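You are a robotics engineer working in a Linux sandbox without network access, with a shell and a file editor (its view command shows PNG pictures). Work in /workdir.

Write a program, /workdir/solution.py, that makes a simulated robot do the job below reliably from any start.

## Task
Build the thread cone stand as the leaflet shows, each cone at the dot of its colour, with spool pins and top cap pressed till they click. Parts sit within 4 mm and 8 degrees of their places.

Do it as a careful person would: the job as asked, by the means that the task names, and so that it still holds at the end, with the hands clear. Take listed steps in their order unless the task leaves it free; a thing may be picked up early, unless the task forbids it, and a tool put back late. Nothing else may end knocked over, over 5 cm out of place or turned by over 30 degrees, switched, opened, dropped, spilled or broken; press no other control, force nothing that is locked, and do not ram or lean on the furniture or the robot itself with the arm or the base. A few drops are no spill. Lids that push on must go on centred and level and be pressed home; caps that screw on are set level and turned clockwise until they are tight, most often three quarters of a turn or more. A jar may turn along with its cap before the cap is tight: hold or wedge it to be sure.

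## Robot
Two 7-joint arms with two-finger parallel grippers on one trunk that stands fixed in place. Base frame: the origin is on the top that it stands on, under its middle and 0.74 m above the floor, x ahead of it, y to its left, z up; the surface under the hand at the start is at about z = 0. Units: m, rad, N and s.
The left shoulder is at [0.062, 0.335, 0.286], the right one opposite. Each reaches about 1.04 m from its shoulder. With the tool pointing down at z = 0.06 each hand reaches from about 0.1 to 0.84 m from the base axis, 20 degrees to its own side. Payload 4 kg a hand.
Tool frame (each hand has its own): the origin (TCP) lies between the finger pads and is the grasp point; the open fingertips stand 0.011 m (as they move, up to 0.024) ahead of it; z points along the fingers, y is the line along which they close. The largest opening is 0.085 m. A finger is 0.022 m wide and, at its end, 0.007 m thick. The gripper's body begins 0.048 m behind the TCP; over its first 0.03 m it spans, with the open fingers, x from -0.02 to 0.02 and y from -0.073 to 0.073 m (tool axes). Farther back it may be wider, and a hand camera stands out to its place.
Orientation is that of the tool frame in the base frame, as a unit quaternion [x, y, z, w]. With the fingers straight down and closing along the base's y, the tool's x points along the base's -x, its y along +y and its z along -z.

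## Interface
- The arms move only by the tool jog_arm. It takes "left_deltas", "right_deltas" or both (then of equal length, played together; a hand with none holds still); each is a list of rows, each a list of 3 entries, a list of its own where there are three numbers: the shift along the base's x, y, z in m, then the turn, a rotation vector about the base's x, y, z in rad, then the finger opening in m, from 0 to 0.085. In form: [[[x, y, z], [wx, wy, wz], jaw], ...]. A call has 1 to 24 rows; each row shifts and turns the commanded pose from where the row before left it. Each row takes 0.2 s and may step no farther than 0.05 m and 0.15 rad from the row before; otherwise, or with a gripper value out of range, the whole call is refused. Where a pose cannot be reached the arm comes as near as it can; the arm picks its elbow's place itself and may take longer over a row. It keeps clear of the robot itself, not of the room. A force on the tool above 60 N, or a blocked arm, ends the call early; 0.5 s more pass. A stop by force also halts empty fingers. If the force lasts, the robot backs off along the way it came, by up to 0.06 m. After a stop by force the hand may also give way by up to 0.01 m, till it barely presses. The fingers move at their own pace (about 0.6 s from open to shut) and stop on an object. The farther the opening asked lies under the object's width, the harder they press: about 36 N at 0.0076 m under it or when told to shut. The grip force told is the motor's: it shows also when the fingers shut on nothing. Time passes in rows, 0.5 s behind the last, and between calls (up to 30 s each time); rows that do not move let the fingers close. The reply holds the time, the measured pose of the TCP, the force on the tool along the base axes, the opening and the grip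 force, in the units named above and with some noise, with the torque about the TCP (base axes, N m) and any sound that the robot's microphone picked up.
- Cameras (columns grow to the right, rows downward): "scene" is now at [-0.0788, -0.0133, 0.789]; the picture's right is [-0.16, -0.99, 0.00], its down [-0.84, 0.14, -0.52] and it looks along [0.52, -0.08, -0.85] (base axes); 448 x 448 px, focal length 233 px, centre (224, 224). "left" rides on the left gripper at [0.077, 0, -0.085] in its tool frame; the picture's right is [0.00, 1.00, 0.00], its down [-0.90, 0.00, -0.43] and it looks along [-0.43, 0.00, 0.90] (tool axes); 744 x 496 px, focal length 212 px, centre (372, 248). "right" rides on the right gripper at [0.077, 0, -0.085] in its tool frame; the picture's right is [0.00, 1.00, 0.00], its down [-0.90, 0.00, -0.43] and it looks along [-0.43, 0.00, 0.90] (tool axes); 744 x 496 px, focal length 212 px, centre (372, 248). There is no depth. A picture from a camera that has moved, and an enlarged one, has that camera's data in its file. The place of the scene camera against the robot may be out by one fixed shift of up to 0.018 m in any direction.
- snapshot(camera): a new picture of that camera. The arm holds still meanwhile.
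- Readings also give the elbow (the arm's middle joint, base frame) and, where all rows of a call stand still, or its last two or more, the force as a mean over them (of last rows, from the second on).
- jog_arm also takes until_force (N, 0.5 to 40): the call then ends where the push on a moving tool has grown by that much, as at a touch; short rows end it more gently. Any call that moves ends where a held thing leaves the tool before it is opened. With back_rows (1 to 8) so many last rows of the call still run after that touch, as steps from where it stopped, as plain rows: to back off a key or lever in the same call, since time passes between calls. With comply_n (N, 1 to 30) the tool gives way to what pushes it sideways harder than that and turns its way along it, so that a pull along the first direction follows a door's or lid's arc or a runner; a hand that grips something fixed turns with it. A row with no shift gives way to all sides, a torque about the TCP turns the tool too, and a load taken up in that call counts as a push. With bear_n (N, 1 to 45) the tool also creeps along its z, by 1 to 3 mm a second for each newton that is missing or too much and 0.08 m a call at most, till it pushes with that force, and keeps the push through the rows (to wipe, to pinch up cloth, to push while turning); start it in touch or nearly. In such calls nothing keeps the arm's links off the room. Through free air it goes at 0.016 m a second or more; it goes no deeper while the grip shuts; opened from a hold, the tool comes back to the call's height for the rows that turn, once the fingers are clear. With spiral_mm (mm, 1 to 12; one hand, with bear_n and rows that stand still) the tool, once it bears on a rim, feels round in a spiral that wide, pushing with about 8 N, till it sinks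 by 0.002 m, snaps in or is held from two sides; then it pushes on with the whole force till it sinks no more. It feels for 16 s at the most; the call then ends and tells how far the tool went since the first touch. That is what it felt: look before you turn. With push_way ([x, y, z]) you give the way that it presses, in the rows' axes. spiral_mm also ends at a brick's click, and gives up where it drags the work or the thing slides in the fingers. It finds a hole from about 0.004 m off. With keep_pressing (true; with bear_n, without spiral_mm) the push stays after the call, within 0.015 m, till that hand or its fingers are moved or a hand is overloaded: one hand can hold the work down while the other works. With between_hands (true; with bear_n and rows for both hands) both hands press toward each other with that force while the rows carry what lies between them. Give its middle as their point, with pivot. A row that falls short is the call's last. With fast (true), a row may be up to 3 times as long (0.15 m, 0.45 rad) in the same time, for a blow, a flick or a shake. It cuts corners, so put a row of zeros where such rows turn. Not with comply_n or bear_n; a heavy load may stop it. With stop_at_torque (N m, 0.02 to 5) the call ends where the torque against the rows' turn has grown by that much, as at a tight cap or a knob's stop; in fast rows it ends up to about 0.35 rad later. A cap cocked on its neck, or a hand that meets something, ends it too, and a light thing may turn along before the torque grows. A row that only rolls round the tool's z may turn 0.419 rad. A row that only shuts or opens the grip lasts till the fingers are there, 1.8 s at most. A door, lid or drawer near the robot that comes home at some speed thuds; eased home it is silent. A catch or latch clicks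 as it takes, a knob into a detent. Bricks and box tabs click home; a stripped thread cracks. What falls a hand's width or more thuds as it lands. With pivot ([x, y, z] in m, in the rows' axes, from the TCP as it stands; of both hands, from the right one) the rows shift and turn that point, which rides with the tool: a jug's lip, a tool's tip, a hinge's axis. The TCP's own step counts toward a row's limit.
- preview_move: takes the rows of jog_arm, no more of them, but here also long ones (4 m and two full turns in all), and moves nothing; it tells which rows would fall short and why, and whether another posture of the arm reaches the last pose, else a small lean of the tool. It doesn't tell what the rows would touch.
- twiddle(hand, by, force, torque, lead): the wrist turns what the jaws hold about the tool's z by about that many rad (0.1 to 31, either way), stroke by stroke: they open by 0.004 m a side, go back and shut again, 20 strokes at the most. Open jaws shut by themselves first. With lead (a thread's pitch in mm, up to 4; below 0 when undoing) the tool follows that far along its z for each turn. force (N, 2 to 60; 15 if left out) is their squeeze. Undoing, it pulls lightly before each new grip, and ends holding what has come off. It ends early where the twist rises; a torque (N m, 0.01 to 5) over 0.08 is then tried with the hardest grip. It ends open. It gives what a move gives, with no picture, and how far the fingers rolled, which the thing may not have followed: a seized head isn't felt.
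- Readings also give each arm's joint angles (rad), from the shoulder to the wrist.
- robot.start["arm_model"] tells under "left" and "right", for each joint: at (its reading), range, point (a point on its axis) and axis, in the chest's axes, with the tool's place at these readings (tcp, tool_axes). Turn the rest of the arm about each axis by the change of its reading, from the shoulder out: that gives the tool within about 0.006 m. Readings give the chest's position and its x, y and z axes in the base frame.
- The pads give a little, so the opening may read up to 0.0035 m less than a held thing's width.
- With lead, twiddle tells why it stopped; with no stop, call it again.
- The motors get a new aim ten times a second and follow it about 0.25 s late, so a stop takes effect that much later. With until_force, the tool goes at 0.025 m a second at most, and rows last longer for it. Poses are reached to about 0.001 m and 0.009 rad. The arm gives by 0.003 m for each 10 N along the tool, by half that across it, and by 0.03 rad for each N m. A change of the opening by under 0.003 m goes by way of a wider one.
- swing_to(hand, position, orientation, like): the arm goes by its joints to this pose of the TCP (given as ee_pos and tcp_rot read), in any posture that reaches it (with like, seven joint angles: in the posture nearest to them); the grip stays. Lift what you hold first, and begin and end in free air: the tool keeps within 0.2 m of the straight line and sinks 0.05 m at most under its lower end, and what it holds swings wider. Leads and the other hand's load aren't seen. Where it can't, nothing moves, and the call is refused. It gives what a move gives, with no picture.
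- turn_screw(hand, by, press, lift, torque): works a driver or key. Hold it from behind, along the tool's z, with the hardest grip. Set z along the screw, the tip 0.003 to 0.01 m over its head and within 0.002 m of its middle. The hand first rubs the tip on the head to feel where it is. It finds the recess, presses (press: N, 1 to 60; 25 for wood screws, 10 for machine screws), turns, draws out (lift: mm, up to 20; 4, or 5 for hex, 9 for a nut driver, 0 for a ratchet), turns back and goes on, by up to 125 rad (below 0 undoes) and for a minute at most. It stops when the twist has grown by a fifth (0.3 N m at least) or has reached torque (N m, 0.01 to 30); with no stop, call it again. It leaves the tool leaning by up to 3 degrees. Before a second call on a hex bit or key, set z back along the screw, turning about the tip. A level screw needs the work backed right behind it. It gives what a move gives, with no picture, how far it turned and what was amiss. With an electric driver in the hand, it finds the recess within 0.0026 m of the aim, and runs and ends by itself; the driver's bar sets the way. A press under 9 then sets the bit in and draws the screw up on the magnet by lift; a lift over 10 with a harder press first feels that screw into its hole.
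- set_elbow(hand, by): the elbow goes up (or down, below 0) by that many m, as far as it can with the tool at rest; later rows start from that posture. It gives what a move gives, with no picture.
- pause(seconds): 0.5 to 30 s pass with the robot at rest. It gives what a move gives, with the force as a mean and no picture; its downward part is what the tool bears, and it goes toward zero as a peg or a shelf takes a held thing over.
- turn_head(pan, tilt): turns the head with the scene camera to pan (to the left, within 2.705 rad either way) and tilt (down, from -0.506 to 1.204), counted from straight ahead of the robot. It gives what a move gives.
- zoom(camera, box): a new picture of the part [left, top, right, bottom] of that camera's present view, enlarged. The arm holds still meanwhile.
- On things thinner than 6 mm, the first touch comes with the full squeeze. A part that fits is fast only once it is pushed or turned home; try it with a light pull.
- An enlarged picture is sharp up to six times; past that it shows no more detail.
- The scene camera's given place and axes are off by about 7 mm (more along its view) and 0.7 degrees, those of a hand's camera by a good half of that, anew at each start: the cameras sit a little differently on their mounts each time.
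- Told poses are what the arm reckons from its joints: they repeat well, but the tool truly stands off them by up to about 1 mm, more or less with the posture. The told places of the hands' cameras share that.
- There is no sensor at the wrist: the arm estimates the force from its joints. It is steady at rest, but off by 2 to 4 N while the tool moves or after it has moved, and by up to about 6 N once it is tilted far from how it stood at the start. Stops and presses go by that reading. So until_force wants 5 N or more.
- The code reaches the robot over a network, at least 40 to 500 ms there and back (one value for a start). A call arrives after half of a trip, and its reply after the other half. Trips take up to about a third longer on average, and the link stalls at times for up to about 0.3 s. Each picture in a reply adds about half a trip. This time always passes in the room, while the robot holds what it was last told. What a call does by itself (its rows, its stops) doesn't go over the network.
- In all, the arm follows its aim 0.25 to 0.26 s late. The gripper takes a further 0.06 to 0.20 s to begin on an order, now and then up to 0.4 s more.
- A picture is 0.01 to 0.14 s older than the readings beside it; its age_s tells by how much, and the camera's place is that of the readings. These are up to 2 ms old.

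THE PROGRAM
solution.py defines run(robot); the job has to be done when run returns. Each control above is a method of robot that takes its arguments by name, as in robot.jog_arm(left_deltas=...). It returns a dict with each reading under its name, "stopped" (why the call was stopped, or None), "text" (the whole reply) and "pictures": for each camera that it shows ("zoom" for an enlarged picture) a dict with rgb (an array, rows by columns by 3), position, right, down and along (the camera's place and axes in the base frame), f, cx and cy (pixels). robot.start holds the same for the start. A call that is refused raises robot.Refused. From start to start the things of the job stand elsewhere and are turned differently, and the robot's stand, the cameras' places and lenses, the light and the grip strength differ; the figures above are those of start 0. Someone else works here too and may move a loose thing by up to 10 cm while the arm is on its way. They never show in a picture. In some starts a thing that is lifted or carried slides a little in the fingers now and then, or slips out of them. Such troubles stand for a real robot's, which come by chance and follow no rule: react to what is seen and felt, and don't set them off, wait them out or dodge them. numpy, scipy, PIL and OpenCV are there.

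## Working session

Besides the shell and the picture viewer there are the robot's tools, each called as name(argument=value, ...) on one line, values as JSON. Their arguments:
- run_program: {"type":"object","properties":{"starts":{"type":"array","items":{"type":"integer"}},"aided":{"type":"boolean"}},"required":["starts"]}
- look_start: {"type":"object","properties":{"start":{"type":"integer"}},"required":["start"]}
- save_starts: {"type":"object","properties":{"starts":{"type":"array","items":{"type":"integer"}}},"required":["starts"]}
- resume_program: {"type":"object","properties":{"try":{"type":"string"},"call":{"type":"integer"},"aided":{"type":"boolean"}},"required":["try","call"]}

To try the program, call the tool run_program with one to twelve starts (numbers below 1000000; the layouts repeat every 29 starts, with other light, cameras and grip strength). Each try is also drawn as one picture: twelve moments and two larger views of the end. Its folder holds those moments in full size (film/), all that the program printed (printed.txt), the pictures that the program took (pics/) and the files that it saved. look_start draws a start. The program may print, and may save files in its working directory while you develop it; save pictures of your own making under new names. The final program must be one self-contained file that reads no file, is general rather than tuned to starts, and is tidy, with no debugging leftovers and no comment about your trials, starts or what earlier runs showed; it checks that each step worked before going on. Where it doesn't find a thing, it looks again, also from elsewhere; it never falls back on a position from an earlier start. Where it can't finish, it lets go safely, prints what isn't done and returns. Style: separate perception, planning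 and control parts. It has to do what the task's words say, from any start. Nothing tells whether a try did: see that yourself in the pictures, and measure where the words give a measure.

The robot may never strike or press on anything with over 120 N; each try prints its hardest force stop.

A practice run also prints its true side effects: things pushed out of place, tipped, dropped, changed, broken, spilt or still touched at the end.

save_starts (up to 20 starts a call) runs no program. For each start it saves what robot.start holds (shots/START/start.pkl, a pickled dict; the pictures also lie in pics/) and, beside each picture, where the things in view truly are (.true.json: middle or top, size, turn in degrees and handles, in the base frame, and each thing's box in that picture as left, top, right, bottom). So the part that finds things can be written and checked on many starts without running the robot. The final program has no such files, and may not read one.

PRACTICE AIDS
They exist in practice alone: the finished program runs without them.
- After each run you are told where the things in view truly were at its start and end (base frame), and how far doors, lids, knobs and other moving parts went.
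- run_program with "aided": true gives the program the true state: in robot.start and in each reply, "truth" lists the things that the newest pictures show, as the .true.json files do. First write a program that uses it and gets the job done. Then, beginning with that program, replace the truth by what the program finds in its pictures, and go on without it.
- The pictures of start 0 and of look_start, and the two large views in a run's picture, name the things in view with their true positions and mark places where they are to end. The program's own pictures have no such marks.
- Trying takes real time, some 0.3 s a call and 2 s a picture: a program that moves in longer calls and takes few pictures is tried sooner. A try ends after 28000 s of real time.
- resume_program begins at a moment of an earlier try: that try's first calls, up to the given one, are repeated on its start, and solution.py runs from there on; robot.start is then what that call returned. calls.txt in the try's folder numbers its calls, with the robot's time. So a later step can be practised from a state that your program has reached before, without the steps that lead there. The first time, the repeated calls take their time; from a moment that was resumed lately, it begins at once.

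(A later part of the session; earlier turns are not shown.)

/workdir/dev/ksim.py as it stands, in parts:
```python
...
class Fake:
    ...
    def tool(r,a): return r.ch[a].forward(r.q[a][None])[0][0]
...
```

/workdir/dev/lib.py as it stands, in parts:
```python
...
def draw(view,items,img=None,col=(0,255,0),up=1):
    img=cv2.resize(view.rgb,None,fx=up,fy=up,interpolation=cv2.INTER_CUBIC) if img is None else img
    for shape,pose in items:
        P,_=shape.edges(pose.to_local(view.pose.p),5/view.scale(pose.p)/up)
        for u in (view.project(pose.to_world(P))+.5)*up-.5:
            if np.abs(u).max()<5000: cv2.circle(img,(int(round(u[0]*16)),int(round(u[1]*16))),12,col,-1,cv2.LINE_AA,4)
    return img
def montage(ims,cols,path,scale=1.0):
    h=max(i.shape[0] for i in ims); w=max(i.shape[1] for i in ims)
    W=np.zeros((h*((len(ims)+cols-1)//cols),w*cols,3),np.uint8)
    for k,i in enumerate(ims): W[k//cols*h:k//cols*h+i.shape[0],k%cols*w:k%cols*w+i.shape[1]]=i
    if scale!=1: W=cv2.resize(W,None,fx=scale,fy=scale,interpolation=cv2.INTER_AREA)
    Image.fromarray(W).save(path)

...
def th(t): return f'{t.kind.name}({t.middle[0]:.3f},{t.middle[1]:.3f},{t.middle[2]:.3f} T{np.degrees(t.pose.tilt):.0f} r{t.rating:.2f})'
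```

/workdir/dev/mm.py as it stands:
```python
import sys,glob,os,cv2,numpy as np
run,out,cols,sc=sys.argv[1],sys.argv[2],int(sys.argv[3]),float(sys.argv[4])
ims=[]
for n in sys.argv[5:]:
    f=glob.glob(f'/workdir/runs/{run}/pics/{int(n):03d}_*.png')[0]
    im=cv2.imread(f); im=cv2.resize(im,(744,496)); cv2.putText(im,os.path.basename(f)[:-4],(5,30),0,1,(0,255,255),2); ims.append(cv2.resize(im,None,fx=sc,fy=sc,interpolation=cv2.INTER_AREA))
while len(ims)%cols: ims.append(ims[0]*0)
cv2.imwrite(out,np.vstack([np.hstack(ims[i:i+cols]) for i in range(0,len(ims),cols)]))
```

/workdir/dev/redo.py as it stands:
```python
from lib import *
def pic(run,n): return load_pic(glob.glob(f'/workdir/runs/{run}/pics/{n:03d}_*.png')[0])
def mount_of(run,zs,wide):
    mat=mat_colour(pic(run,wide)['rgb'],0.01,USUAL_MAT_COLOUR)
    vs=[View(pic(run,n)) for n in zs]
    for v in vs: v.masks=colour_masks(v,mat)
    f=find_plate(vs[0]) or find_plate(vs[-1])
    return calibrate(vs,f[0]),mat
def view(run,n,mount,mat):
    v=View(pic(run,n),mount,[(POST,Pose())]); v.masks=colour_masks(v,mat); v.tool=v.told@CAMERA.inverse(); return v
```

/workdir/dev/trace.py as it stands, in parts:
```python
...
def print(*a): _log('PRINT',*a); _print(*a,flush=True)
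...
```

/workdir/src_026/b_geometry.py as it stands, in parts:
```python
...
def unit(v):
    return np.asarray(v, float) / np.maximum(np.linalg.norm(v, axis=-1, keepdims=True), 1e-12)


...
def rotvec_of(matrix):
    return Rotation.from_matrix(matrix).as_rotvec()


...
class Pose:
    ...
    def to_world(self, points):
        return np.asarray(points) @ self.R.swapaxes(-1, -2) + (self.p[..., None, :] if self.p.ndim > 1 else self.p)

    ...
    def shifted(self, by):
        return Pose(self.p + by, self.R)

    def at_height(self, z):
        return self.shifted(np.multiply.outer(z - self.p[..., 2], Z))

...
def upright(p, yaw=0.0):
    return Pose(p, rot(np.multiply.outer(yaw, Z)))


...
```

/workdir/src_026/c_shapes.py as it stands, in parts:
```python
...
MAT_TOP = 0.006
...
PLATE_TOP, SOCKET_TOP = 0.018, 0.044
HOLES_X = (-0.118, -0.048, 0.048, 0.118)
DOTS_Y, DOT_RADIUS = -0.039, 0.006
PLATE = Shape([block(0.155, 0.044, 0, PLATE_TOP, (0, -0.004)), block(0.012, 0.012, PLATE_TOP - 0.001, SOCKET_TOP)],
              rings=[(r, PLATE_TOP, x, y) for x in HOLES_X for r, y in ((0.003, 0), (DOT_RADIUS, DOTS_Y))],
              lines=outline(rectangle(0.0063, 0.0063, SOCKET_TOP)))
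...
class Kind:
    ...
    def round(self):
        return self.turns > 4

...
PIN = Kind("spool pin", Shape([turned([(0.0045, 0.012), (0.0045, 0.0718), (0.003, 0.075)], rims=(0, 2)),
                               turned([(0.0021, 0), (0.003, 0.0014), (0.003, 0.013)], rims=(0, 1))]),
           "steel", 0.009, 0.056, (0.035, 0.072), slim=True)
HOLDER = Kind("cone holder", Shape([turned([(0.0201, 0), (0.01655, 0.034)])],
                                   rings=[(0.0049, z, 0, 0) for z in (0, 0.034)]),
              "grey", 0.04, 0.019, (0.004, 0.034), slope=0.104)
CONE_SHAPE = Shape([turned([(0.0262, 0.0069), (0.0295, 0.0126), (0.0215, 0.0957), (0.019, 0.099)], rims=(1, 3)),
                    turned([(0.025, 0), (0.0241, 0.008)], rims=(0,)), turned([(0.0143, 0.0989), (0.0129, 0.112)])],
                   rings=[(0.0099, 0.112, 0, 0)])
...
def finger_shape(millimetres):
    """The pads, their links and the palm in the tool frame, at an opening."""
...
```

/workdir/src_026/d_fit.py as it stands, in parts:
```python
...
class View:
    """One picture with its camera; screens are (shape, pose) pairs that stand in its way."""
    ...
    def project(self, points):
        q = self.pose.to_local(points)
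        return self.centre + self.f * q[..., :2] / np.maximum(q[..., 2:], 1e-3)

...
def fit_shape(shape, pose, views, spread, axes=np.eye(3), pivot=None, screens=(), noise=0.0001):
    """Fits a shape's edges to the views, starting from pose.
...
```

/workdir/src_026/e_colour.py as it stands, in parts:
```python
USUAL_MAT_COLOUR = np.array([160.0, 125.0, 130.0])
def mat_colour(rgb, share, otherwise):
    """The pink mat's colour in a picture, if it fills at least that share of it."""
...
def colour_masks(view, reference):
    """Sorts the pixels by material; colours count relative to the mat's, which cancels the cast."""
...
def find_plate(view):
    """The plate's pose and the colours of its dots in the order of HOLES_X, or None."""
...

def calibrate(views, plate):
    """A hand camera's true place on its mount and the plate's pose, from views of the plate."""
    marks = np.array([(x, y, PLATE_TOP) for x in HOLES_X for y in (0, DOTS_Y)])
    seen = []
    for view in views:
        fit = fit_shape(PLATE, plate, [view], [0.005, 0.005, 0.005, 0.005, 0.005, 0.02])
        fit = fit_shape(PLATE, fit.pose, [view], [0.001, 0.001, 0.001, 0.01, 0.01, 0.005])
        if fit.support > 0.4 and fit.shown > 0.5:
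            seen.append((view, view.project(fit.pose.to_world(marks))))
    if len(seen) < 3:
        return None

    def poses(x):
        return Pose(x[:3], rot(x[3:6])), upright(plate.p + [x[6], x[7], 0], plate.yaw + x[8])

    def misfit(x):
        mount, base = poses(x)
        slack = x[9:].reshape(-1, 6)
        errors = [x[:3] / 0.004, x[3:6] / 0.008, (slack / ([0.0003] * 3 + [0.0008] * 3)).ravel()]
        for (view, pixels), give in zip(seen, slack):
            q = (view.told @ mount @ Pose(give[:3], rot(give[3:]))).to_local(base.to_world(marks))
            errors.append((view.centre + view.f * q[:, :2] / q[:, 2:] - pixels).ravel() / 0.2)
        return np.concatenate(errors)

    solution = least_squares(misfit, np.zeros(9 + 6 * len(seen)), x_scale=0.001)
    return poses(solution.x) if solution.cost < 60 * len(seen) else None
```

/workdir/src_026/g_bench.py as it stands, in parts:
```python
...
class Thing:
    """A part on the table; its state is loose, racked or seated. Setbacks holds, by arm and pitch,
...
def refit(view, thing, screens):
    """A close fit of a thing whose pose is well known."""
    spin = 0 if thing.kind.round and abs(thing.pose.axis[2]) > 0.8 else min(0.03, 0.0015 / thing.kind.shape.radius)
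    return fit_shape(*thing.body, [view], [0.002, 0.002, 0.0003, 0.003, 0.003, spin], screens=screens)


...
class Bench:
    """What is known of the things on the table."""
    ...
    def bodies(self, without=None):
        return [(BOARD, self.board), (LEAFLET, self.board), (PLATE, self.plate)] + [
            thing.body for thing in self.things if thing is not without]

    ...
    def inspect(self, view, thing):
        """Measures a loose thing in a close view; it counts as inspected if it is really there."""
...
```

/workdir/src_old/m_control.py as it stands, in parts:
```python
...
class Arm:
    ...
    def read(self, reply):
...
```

View /workdir/m1.png

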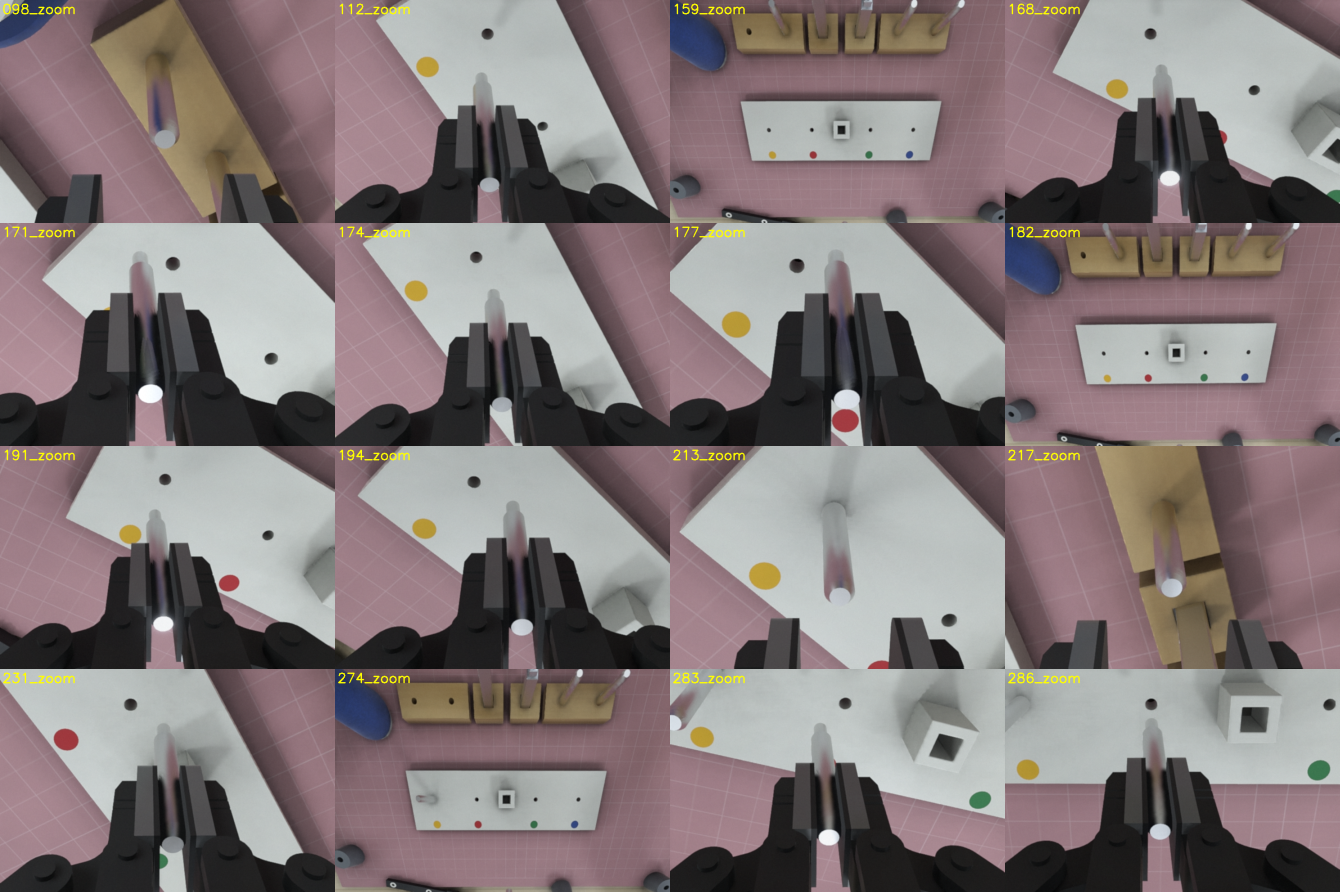

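View /workdir/m2.png

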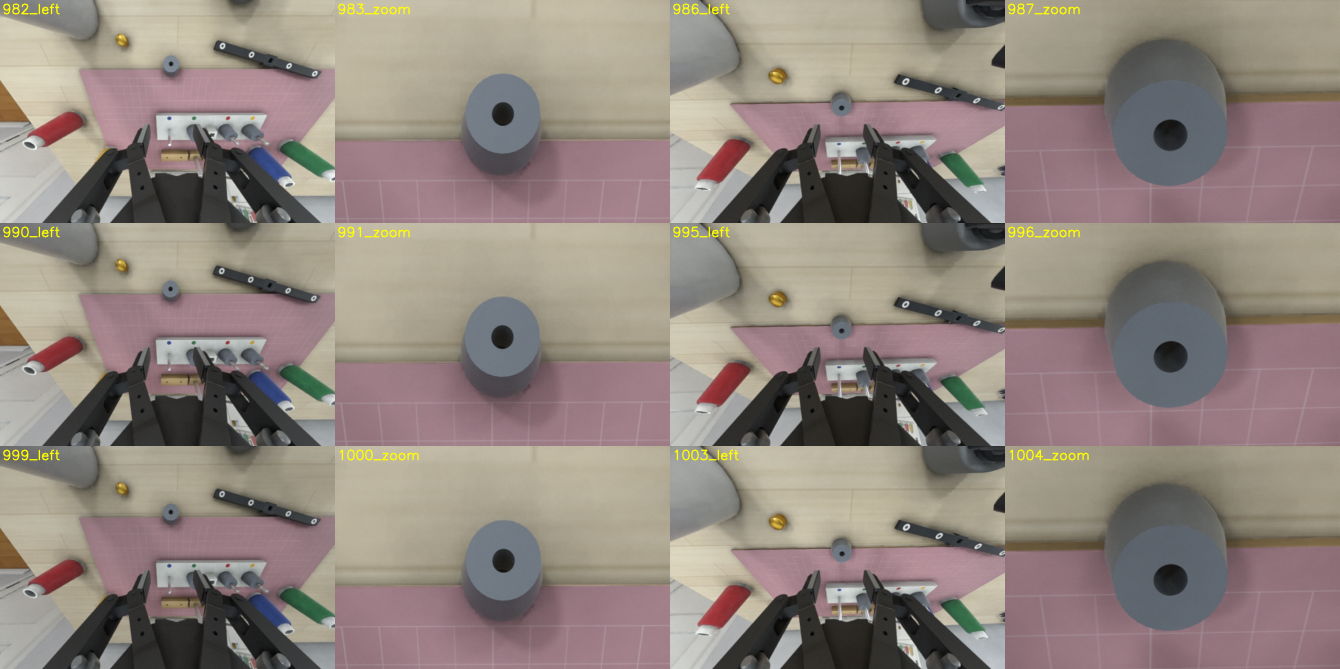

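```bash
cd /workdir/dev; cat > t1.py <<'E'
from redo import *
import pickle
out={}
for run,zs,w in (('027_start22',[23,28,33,38,45],46),('027_start22',[58,64,69],70),('027_start27',[23,29,33,38],39),('027_start27',[48,54,58],59),('027_start75',[22,27,31],32),('027_start75',[41,46,50],51)):
    mat=mat_colour(pic(run,w)['rgb'],0.01,USUAL_MAT_COLOUR)
    vs=[View(pic(run,n)) for n in zs]
    for v in vs: v.masks=colour_masks(v,mat)
    f=find_plate(vs[0]) or find_plate(vs[-1])
    print(run,zs,mat, f and (f[0].p,f[0].yaw))
    for v in vs:
        fit = fit_shape(PLATE, f[0], [v], [0.005, 0.005, 0.005, 0.005, 0.005, 0.02])
        fit = fit_shape(PLATE, fit.pose, [v], [0.001, 0.001, 0.001, 0.01, 0.01, 0.005])
        print('   ',round(fit.support,2),round(fit.shown,2),fit.pose.p,round(fit.pose.tilt,4),round(fit.pose.yaw,4),'f',v.f)
    r=calibrate(vs,f[0]); print('  ->',r and (r[0].p,rotvec_of(r[0].R),r[1].p,r[1].yaw))
    out[run,zs[0]]=(r,mat)
pickle.dump({k:((r[0].p,r[0].R,r[1].p,r[1].R) if r else None,m) for k,(r,m) in out.items()},open('m27.pkl','wb'))
E
timeout 200 python3 t1.py; cd ..; python3 dev/mm.py 027_start22 m1.png 3 0.6 23 28 33 38 45 58
```

```text
027_start22 [23, 28, 33, 38, 45] [163. 131. 139.] (array([ 0.3346, -0.0144,  0.006 ]), np.float64(-1.5690639713429402))
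    0.87 1.0 [ 0.3347 -0.0143 -0.0014] 0.009 -1.5699 f 545.4
    0.52 1.0 [ 0.3232 -0.0227  0.0044] 0.0305 -1.5581 f 441.7
    0.43 1.0 [ 0.3255 -0.0232  0.009 ] 0.0195 -1.5691 f 536.7
    0.82 1.0 [ 0.3301 -0.0159 -0.0033] 0.0086 -1.5686 f 370.2
    0.83 1.0 [ 0.3323 -0.0257 -0.0012] 0.0026 -1.5699 f 428.5
  -> (array([-0.0123, -0.0015, -0.0056]), array([0.0023, 0.0207, 0.0094]), array([ 0.3302, -0.0201,  0.006 ]), np.float64(-1.5700575295987187))
027_start22 [58, 64, 69] [183. 147. 155.] (array([ 0.336 , -0.0187,  0.006 ]), np.float64(-1.5705695789789134))
    0.91 1.0 [ 0.3361 -0.0188  0.0013] 0.007 -1.5703 f 547.3
    0.92 1.0 [ 0.3277 -0.0206  0.0015] 0.0031 -1.5692 f 537.2
    0.89 0.99 [ 0.3326 -0.0227  0.0009] 0.0048 -1.5708 f 444.6
  -> (array([-0.001 , -0.0011, -0.0057]), array([ 0.0019, -0.0001, -0.0009]), array([ 0.332 , -0.0198,  0.006 ]), np.float64(-1.569172639087697))
027_start27 [23, 29, 33, 38] [192. 150. 158.] (array([ 0.3247, -0.0134,  0.006 ]), np.float64(-1.5696065878076324))
    0.9 1.0 [ 0.3246 -0.0135 -0.0034] 0.0093 -1.5687 f 548.4
    0.38 1.0 [ 0.3355 -0.0099  0.0003] 0.0141 -1.5662 f 443.3
    0.22 0.99 [ 0.3221 -0.0227  0.01  ] 0.0113 -1.5684 f 541.1
    0.86 1.0 [ 0.3205 -0.0193 -0.0011] 0.0099 -1.5638 f 419.7
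  -> None
027_start27 [48, 54, 58] [185. 147. 155.] (array([ 0.3278, -0.0188,  0.006 ]), np.float64(-1.5689125491316436))
    0.89 1.0 [ 0.3278 -0.0188  0.009 ] 0.0021 -1.5687 f 547.4
    0.88 1.0 [ 0.3342 -0.0212  0.0096] 0.0082 -1.5689 f 538.6
    0.85 0.99 [ 0.3328 -0.0196  0.0113] 0.0075 -1.5692 f 449.7
  -> (array([-0.0018,  0.0001,  0.0038]), array([-0.0045,  0.0006,  0.0019]), array([ 0.3308, -0.0204,  0.006 ]), np.float64(-1.5707166899885312))
027_start75 [22, 27, 31] [164. 123. 120.] (array([0.6222, 0.0311, 0.006 ]), np.float64(-0.0041231700511632375))
    0.95 1.0 [0.6221 0.0312 0.0103] 0.0027 -0.004 f 493.4
    0.95 0.99 [0.6164 0.033  0.0097] 0.0033 -0.0046 f 474.4
    0.9 1.0 [0.6173 0.03   0.0105] 0.007 -0.0039 f 536.8
  -> (array([ 0.0013, -0.0014,  0.0042]), array([ 0.0032,  0.0048, -0.0032]), array([0.6199, 0.0308, 0.006 ]), np.float64(0.001113684832224196))
027_start75 [41, 46, 50] [169. 128. 133.] (array([0.6206, 0.034 , 0.006 ]), np.float64(-0.00036911990347281295))
    0.92 1.0 [0.6208 0.0341 0.0029] 0.0116 0.0022 f 446.7
    0.91 1.0 [0.6244 0.0286 0.0014] 0.0123 -0.0043 f 466.7
    0.92 1.0 [0.6227 0.0268 0.003 ] 0.0119 -0.002 f 467.0
  -> (array([-0.0014,  0.0041, -0.0031]), array([-0.0004,  0.0121,  0.0023]), array([0.6203, 0.0298, 0.006 ]), np.float64(0.001144548563661723))
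```

View /workdir/m1.png

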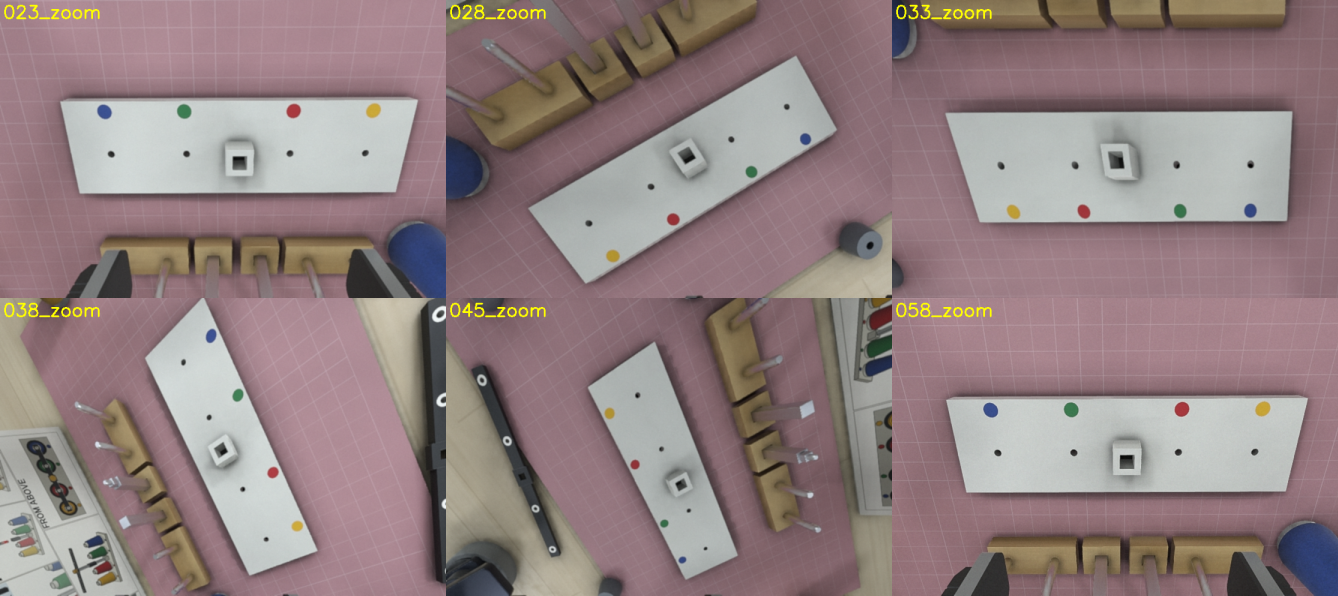

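```bash
cd /workdir/dev; cat ed.py; python3 - <<'E'
import re
p='/workdir/src/e_colour.py'; s=open(p).read()
old=s[s.index('def calibrate(views, plate):'):s.index('    if len(seen) < 3:')]
new='''def sight_plate(view):
    """The plate's best fit in a view from a camera that may be well off its told place, or None."""
    found = find_plate(view)
    if not found:
        return None
    sight = unit(found[0].p - view.pose.p)
    fits = [fit_shape(PLATE, found[0].shifted(depth * sight), [view], [0.003, 0.003, 0.004, 0.005, 0.005, 0.01])
            for depth in (-0.008, 0, 0.008)]
    fit = max(fits, key=lambda fit: fit.support)
    for _ in range(2):
        fit = fit_shape(PLATE, fit.pose, [view], [0.001, 0.001, 0.001, 0.01, 0.01, 0.005])
    return fit if fit.support > 0.7 and fit.shown > 0.5 else None


def calibrate(sightings, plate):
    """A hand camera's true place on its mount and the plate's pose, from (view, fit) pairs of the plate."""
    marks = np.array([(x, y, PLATE_TOP) for x in HOLES_X for y in (0, DOTS_Y)])
    seen = [(view, view.project(fit.pose.to_world(marks))) for view, fit in sightings if fit]
'''
s=s.replace(old,new)
s=s.replace("    return poses(solution.x) if solution.cost < 60 * len(seen) else None","    calibrate.cost = solution.cost / len(seen)\n    return poses(solution.x) if solution.cost < 60 * len(seen) else None")
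open(p,'w').write(s)
E
cat > t2.py <<'E'
from redo import *
def sets(run):
    fs=sorted(glob.glob(f'/workdir/runs/{run}/pics/*.png'),key=lambda f:int(os.path.basename(f).split('_')[0]))
    fs=[os.path.basename(f)[:-4].split('_') for f in fs]; fs=[(int(a),b) for a,b in fs if int(a)>0]
    i=[k for k,f in enumerate(fs) if f[1] in('left','right')][0]-1
    out={}
    while fs[i][1]=='zoom' and fs[i+1][1] in('left','right') and fs[i+1][0]-fs[i][0]<=2:
        out.setdefault(fs[i+1][1],[]).append((fs[i][0],fs[i+1][0])); i+=2
    return out
for run in sys.argv[1:]:
    for cam,l in sets(run).items():
        S=[]
        for z,w in l:
            mat=mat_colour(pic(run,w)['rgb'],0.01,USUAL_MAT_COLOUR); v=View(pic(run,z)); v.masks=colour_masks(v,mat); S.append((v,sight_plate(v)))
        pl=next(f.pose.at_height(MAT_TOP) for v,f in S if f); pl=upright(pl.p,pl.yaw)
        r=calibrate(S,pl)
        print(run[4:],cam[0],[f and round(f.support,2) for v,f in S],r and ((r[0].p*1000).round(1),(rotvec_of(r[0].R)*1000).round(1),r[1].p[:2],round(calibrate.cost,1)),flush=True)
E
export OMP_NUM_THREADS=1 OPENBLAS_NUM_THREADS=1; (cd ../runs; ls -d 027_* 025_* | grep -v 025_start46) | timeout 280 xargs -P2 -n3 python3 t2.py 2>&1 | sed 's/np.float64//g;s/array//g'; cd ..; python3 dev/mm.py 027_start75 m1.png 4 0.45 296 300 308 311 314 317 321 324 327 330 333 338
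```

```text
def sub(path,a,b,cnt=1):
    path='/workdir/'+path; s=open(path).read(); assert a in s,(path,a); open(path,'w').write(s.replace(a,b,cnt))
def between(path,a,b,new):
    """replaces from the start of a up to the start of b"""
    path='/workdir/'+path; s=open(path).read(); i=s.index(a); j=s.index(b,i+1) if b else len(s); open(path,'w').write(s[:i]+new+s[j:])
start45 l [(0.88), (0.9), (0.85)] (([ 2.8, -2.9,  8.3]), ([-5. ,  2.6,  1.4]), ([ 0.5693, -0.0191]), (2.2))
start31 l [(0.92), (0.92), (0.87)] (([ 0.9, -8. , -0.8]), ([-9.4,  5. ,  4.2]), ([ 0.3321, -0.021 ]), (2.8))
start31 r [(0.93), (0.92), (0.87)] (([-1.5, -2.5,  0.5]), ([ 6.5, -4.1, 10.8]), ([ 0.3306, -0.0193]), (2.0))
start45 r [(0.81), (0.9), (0.92)] (([2.4, 0.9, 7. ]), ([ 4.9, -0.3, -3. ]), ([ 0.5711, -0.0192]), (1.0))
start47 l [(0.89), (0.89), (0.8)] (([-0.3,  1.6, -8.5]), ([-2.6,  1.5, -3.2]), ([ 0.3309, -0.0198]), (1.9))
start41 l [(0.95), (0.89), (0.86)] (([-2.6, -1.2,  4.2]), ([-0.2, -6.5, -0.9]), ([ 0.57, -0.02]), (0.9))
start47 r [(0.96), (0.94), (0.87)] (([-2.3,  0.1, -1.7]), ([-7.4, -5.7, -7.2]), ([ 0.3315, -0.0191]), (1.2))
start41 r [(0.91), (0.9), (0.95)] (([ 1.3, -0.9,  1.8]), ([-2.5,  2. ,  1.4]), ([ 0.57  , -0.0192]), (0.4))
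start48 l [(0.95), (0.93), (0.9)] (([-0.3,  2. ,  1.1]), ([-1.6,  0.2, -1.4]), ([0.6197, 0.0301]), (1.0))
start44 l [(0.93), (0.78), (0.83)] (([-0.2, -0.3, -4.1]), ([-1. , -3.8,  1.6]), ([ 0.5691, -0.0184]), (1.2))
start44 r [(0.87), (0.9), (0.89)] (([ 4.7, -0.2, -5.6]), ([-6.9, -3.2,  0.1]), ([ 0.5711, -0.02  ]), (1.2))
start48 r [(0.82), (0.85), (0.94), (0.94)] (([-4.5,  5.2,  0.8]), ([-0.1, -6.1,  0.4]), ([0.6195, 0.0326]), (0.9))
start69 l [(0.94), (0.94), (0.87)] (([ 1.8, -2.2,  0.3]), ([-4.2,  2.2, -3.5]), ([ 0.3306, -0.0196]), (0.7))
start22 l [(0.87), (0.77), (0.87), (0.82), (0.83)] (([-6.2,  0.2, -8.3]), ([3.1, 3. , 1.8]), ([ 0.3302, -0.0195]), (1.7))
start69 r [(0.94), (0.93), (0.86)] (([ 2.7,  2.7, -5.5]), ([-0.2,  0.4,  6.2]), ([ 0.3305, -0.0203]), (1.2))
start22 r [(0.91), (0.92), (0.89)] (([-1. , -1.1, -5.7]), ([ 1.9, -0.1, -0.9]), ([ 0.332 , -0.0198]), (1.5))
start20 r [(0.93), (0.94), (0.88)] (([-0.4,  2.6, -7. ]), ([ 0.2,  6.1, -1.8]), ([ 0.3314, -0.0181]), (1.2))
start20 l [(0.95), (0.95), (0.92)] (([-2.9,  0.1, -0. ]), ([-3.5,  5.9, -3.5]), ([ 0.3305, -0.0201]), (1.0))
start23 r [(0.95), (0.94), (0.86)] (([ 2.1, -0.5, -7.6]), ([-2.9, -1.3, -0.8]), ([0.3307, 0.0809]), (1.4))
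start21 l [(0.92), (0.91), (0.86)] (([ 0.6, -0.8,  3.3]), ([ 4.5,  0.5, -5.7]), ([ 0.3304, -0.0199]), (0.6))
start23 l [(0.9), (0.91), (0.8)] (([0. , 2. , 7.2]), ([-2.3,  4.5, -6.4]), ([0.3299, 0.0796]), (2.4))
start21 r [(0.93), (0.93), (0.88)] (([ 0. , -1.8,  3.8]), ([-1.2, -3.2, -1.4]), ([ 0.3308, -0.0188]), (0.6))
start24 l [(0.94), (0.96), (0.86)] (([-0. ,  0.4,  5.7]), ([ 4.2, -0.2, -5.4]), ([ 0.3304, -0.0179]), (2.8))
start24 r [(0.96), (0.96), (0.89)] (([ 1.1, -0.9,  0.7]), ([-2.9,  2.4,  1.5]), ([ 0.3304, -0.0202]), (0.8))
start25 r [(0.93), (0.93), (0.87)] (([ 2.9, -1.7, -3.2]), ([-3.5, -2.9, -0. ]), ([0.331 , 0.0808]), (0.5))
start25 l [(0.91), (0.93), (0.83)] (([2.2, 4. , 3. ]), ([-1.2,  2.2,  2. ]), ([0.3305, 0.0812]), (1.3))
start28 l [(0.96), (0.94), (0.89)] (([1.6, 1.5, 6.8]), ([ 0.9,  2.6, -5.6]), ([ 0.3304, -0.0193]), (1.3))
start26 l [(0.95), (0.94), (0.88)] (([-1. , -3.1, -4.1]), ([-3.2,  3.8,  0.3]), ([ 0.3302, -0.0197]), (0.8))
start28 r [(0.94), (0.93), (0.89)] (([-0.9, -1.4, -0.5]), ([-3.7, -1.2, -4. ]), ([ 0.3302, -0.018 ]), (1.2))
start26 r [(0.93), (0.94), (0.88)] (([-3.3, -0.2,  0.6]), ([ 2.3, -0.8, -4.1]), ([ 0.3298, -0.0198]), (0.4))
start75 l [(0.95), (0.95), (0.9)] (([ 1.3, -1.4,  4.2]), ([ 3.3,  4.8, -3.3]), ([0.6199, 0.0308]), (0.5))
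start75 r [(0.92), (0.91), (0.92)] (([-1.5,  4.1, -3.1]), ([-0.5, 12.2,  2.3]), ([0.6203, 0.0298]), (1.2))
start27 l [(0.9), (0.89), (0.89), (0.86)] (([-4.1,  5.7, -6.3]), ([-12.9,  -3.7,   0.4]), ([ 0.331 , -0.0188]), (2.1))
start27 r [(0.89), (0.88), (0.85)] (([-1.8,  0. ,  3.8]), ([-4.6,  0.5,  2. ]), ([ 0.3308, -0.0204]), (1.9))
```

View /workdir/m1.png

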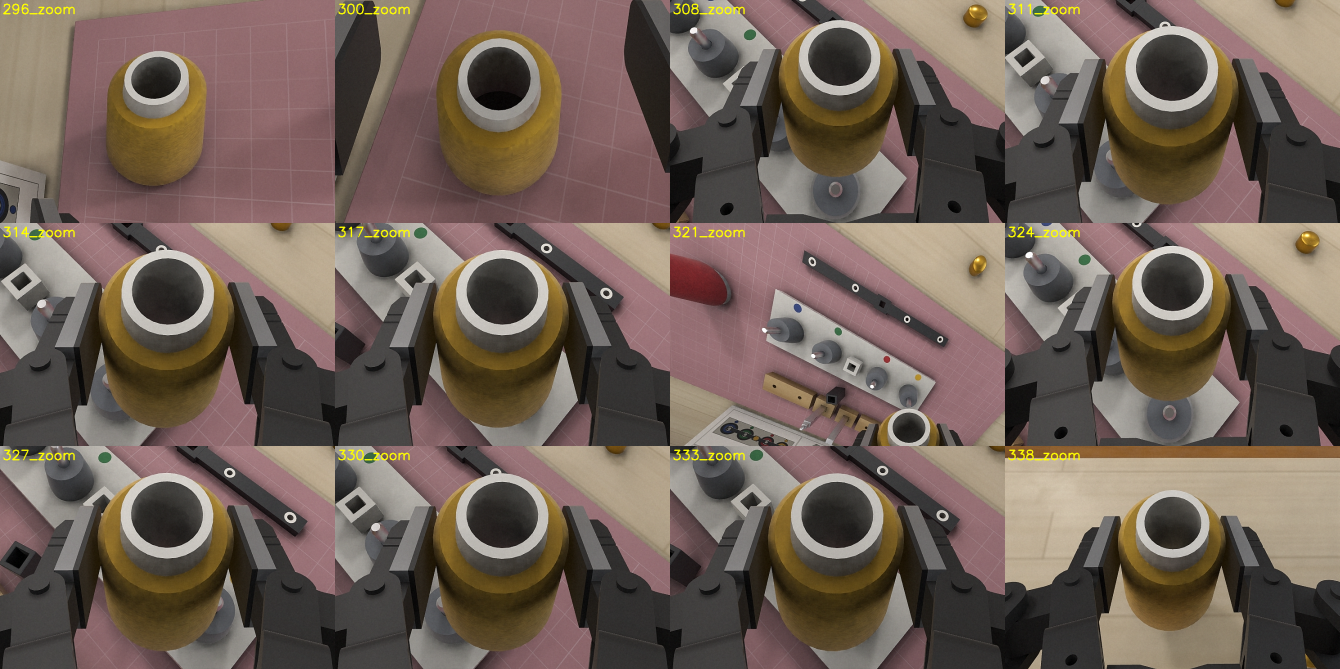

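```bash
cd /workdir/dev; cat >> redo.py <<'E'
def mount_of(run,l):
    S=[]
    for z,w in l:
        mat=mat_colour(pic(run,w)['rgb'],0.01,USUAL_MAT_COLOUR); v=View(pic(run,z)); v.masks=colour_masks(v,mat); S.append((v,sight_plate(v)))
    pl=next(f.pose.at_height(MAT_TOP) for v,f in S if f); pl=upright(pl.p,pl.yaw)
    return calibrate(S,pl)+(mat,)
E
cat > t3.py <<'E'
from redo import *
ims=[]
run='027_start75'; m,pl,mat=mount_of(run,[(41,42),(46,47),(50,51)])
for n in (308,324,327):
    v=view(run,n,m,mat); v.screens+=[(finger_shape(46),v.tool)]
    # the cone in the fingers
    best=None
    for dz in (0.07,0.078,0.086,0.094):
        for dx in (-0.006,0,0.006):
            st=upright(v.tool.to_world(np.array([dx,0,0.008]))-dz*Z)
            f=fit_shape(CONE_SHAPE,st,[v],[0.003,0.003,0.003,0.02,0.02,0])
            if best is None or f.support>best.support: best=f
    hp=upright([0.5023,0.0300,0.024]); pin=upright([0.5023,0.0300,0.012])
    f=fit_shape(HOLDER.shape,hp,[v],[0.002,0.002,0,0.003,0.003,0.006],pivot=hp.p+0.063*Z,screens=[(CONE_SHAPE,best.pose),(PIN.shape,pin)])
    print(n,'cone',best.support,best.shown,best.pose.tilt,'holder',f.support,f.shown,f.pose.p)
    ims.append(draw(v,[(CONE_SHAPE,best.pose),(HOLDER.shape,f.pose)]))
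run='027_start27'; m,pl,mat=mount_of(run,[(23,24),(29,30),(33,34),(38,39)])
for n in (306,310,366,420):
    v=view(run,n,m,mat); pin=upright([0.331,-0.1375,0.012])
    f=fit_shape(PIN.shape,pin,[v],[0.002,0.002,0,0.003,0.003,0.006],pivot=pin.p+0.075*Z); print(n,f.support,f.shown,f.pose.p)
    if n==310: ims.append(draw(v,[(PIN.shape,f.pose)]))
run='027_start22'; m,pl,mat=mount_of(run,[(23,24),(28,30),(33,34)])
b=Bench(upright([0.356,-0.02,0],-np.pi/2),pl)
v=view(run,983,m,mat); t=Thing(HOLDER,upright([0.159,-0.136,0.005])); b.things.append(t); b.inspect(v,t); print(th(t),t.inspected); ims.append(draw(v,[t.body]))
v=view(run,987,m,mat); f=refit(v,t,b.bodies(t)); print(f.support,f.pose.to_world(HOLDER.shape.middle)); ims.append(draw(v,[(HOLDER.shape,f.pose)]))
montage(ims,3,'/workdir/m1.png',0.6)
E
timeout 200 python3 t3.py
```

```text
308 cone 0.9035506044217682 0.7344827586206897 0.012024323989512186 holder 0.0 0.0 [0.5023 0.03   0.024 ]
324 cone 0.9071657557765749 0.7344827586206897 0.006742394199430779 holder 0.0 0.0 [0.5023 0.03   0.024 ]
327 cone 0.8969498793345689 0.7301038062283737 0.01003878574969939 holder 0.0 0.0 [0.5023 0.03   0.024 ]
306 0.7505358511909601 0.2671232876712329 [ 0.3307 -0.1378  0.012 ]
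310 0.7083838053050192 0.21518987341772153 [ 0.3306 -0.1371  0.012 ]
366 0.7363089912604496 0.4369747899159664 [ 0.3313 -0.1373  0.012 ]
420 0.49424538904632803 1.0 [ 0.3312 -0.1366  0.012 ]
cone holder(0.159,-0.135,0.023 T15 r0.68) True
0.3983288289976678 [ 0.1581 -0.1354  0.022 ]
```

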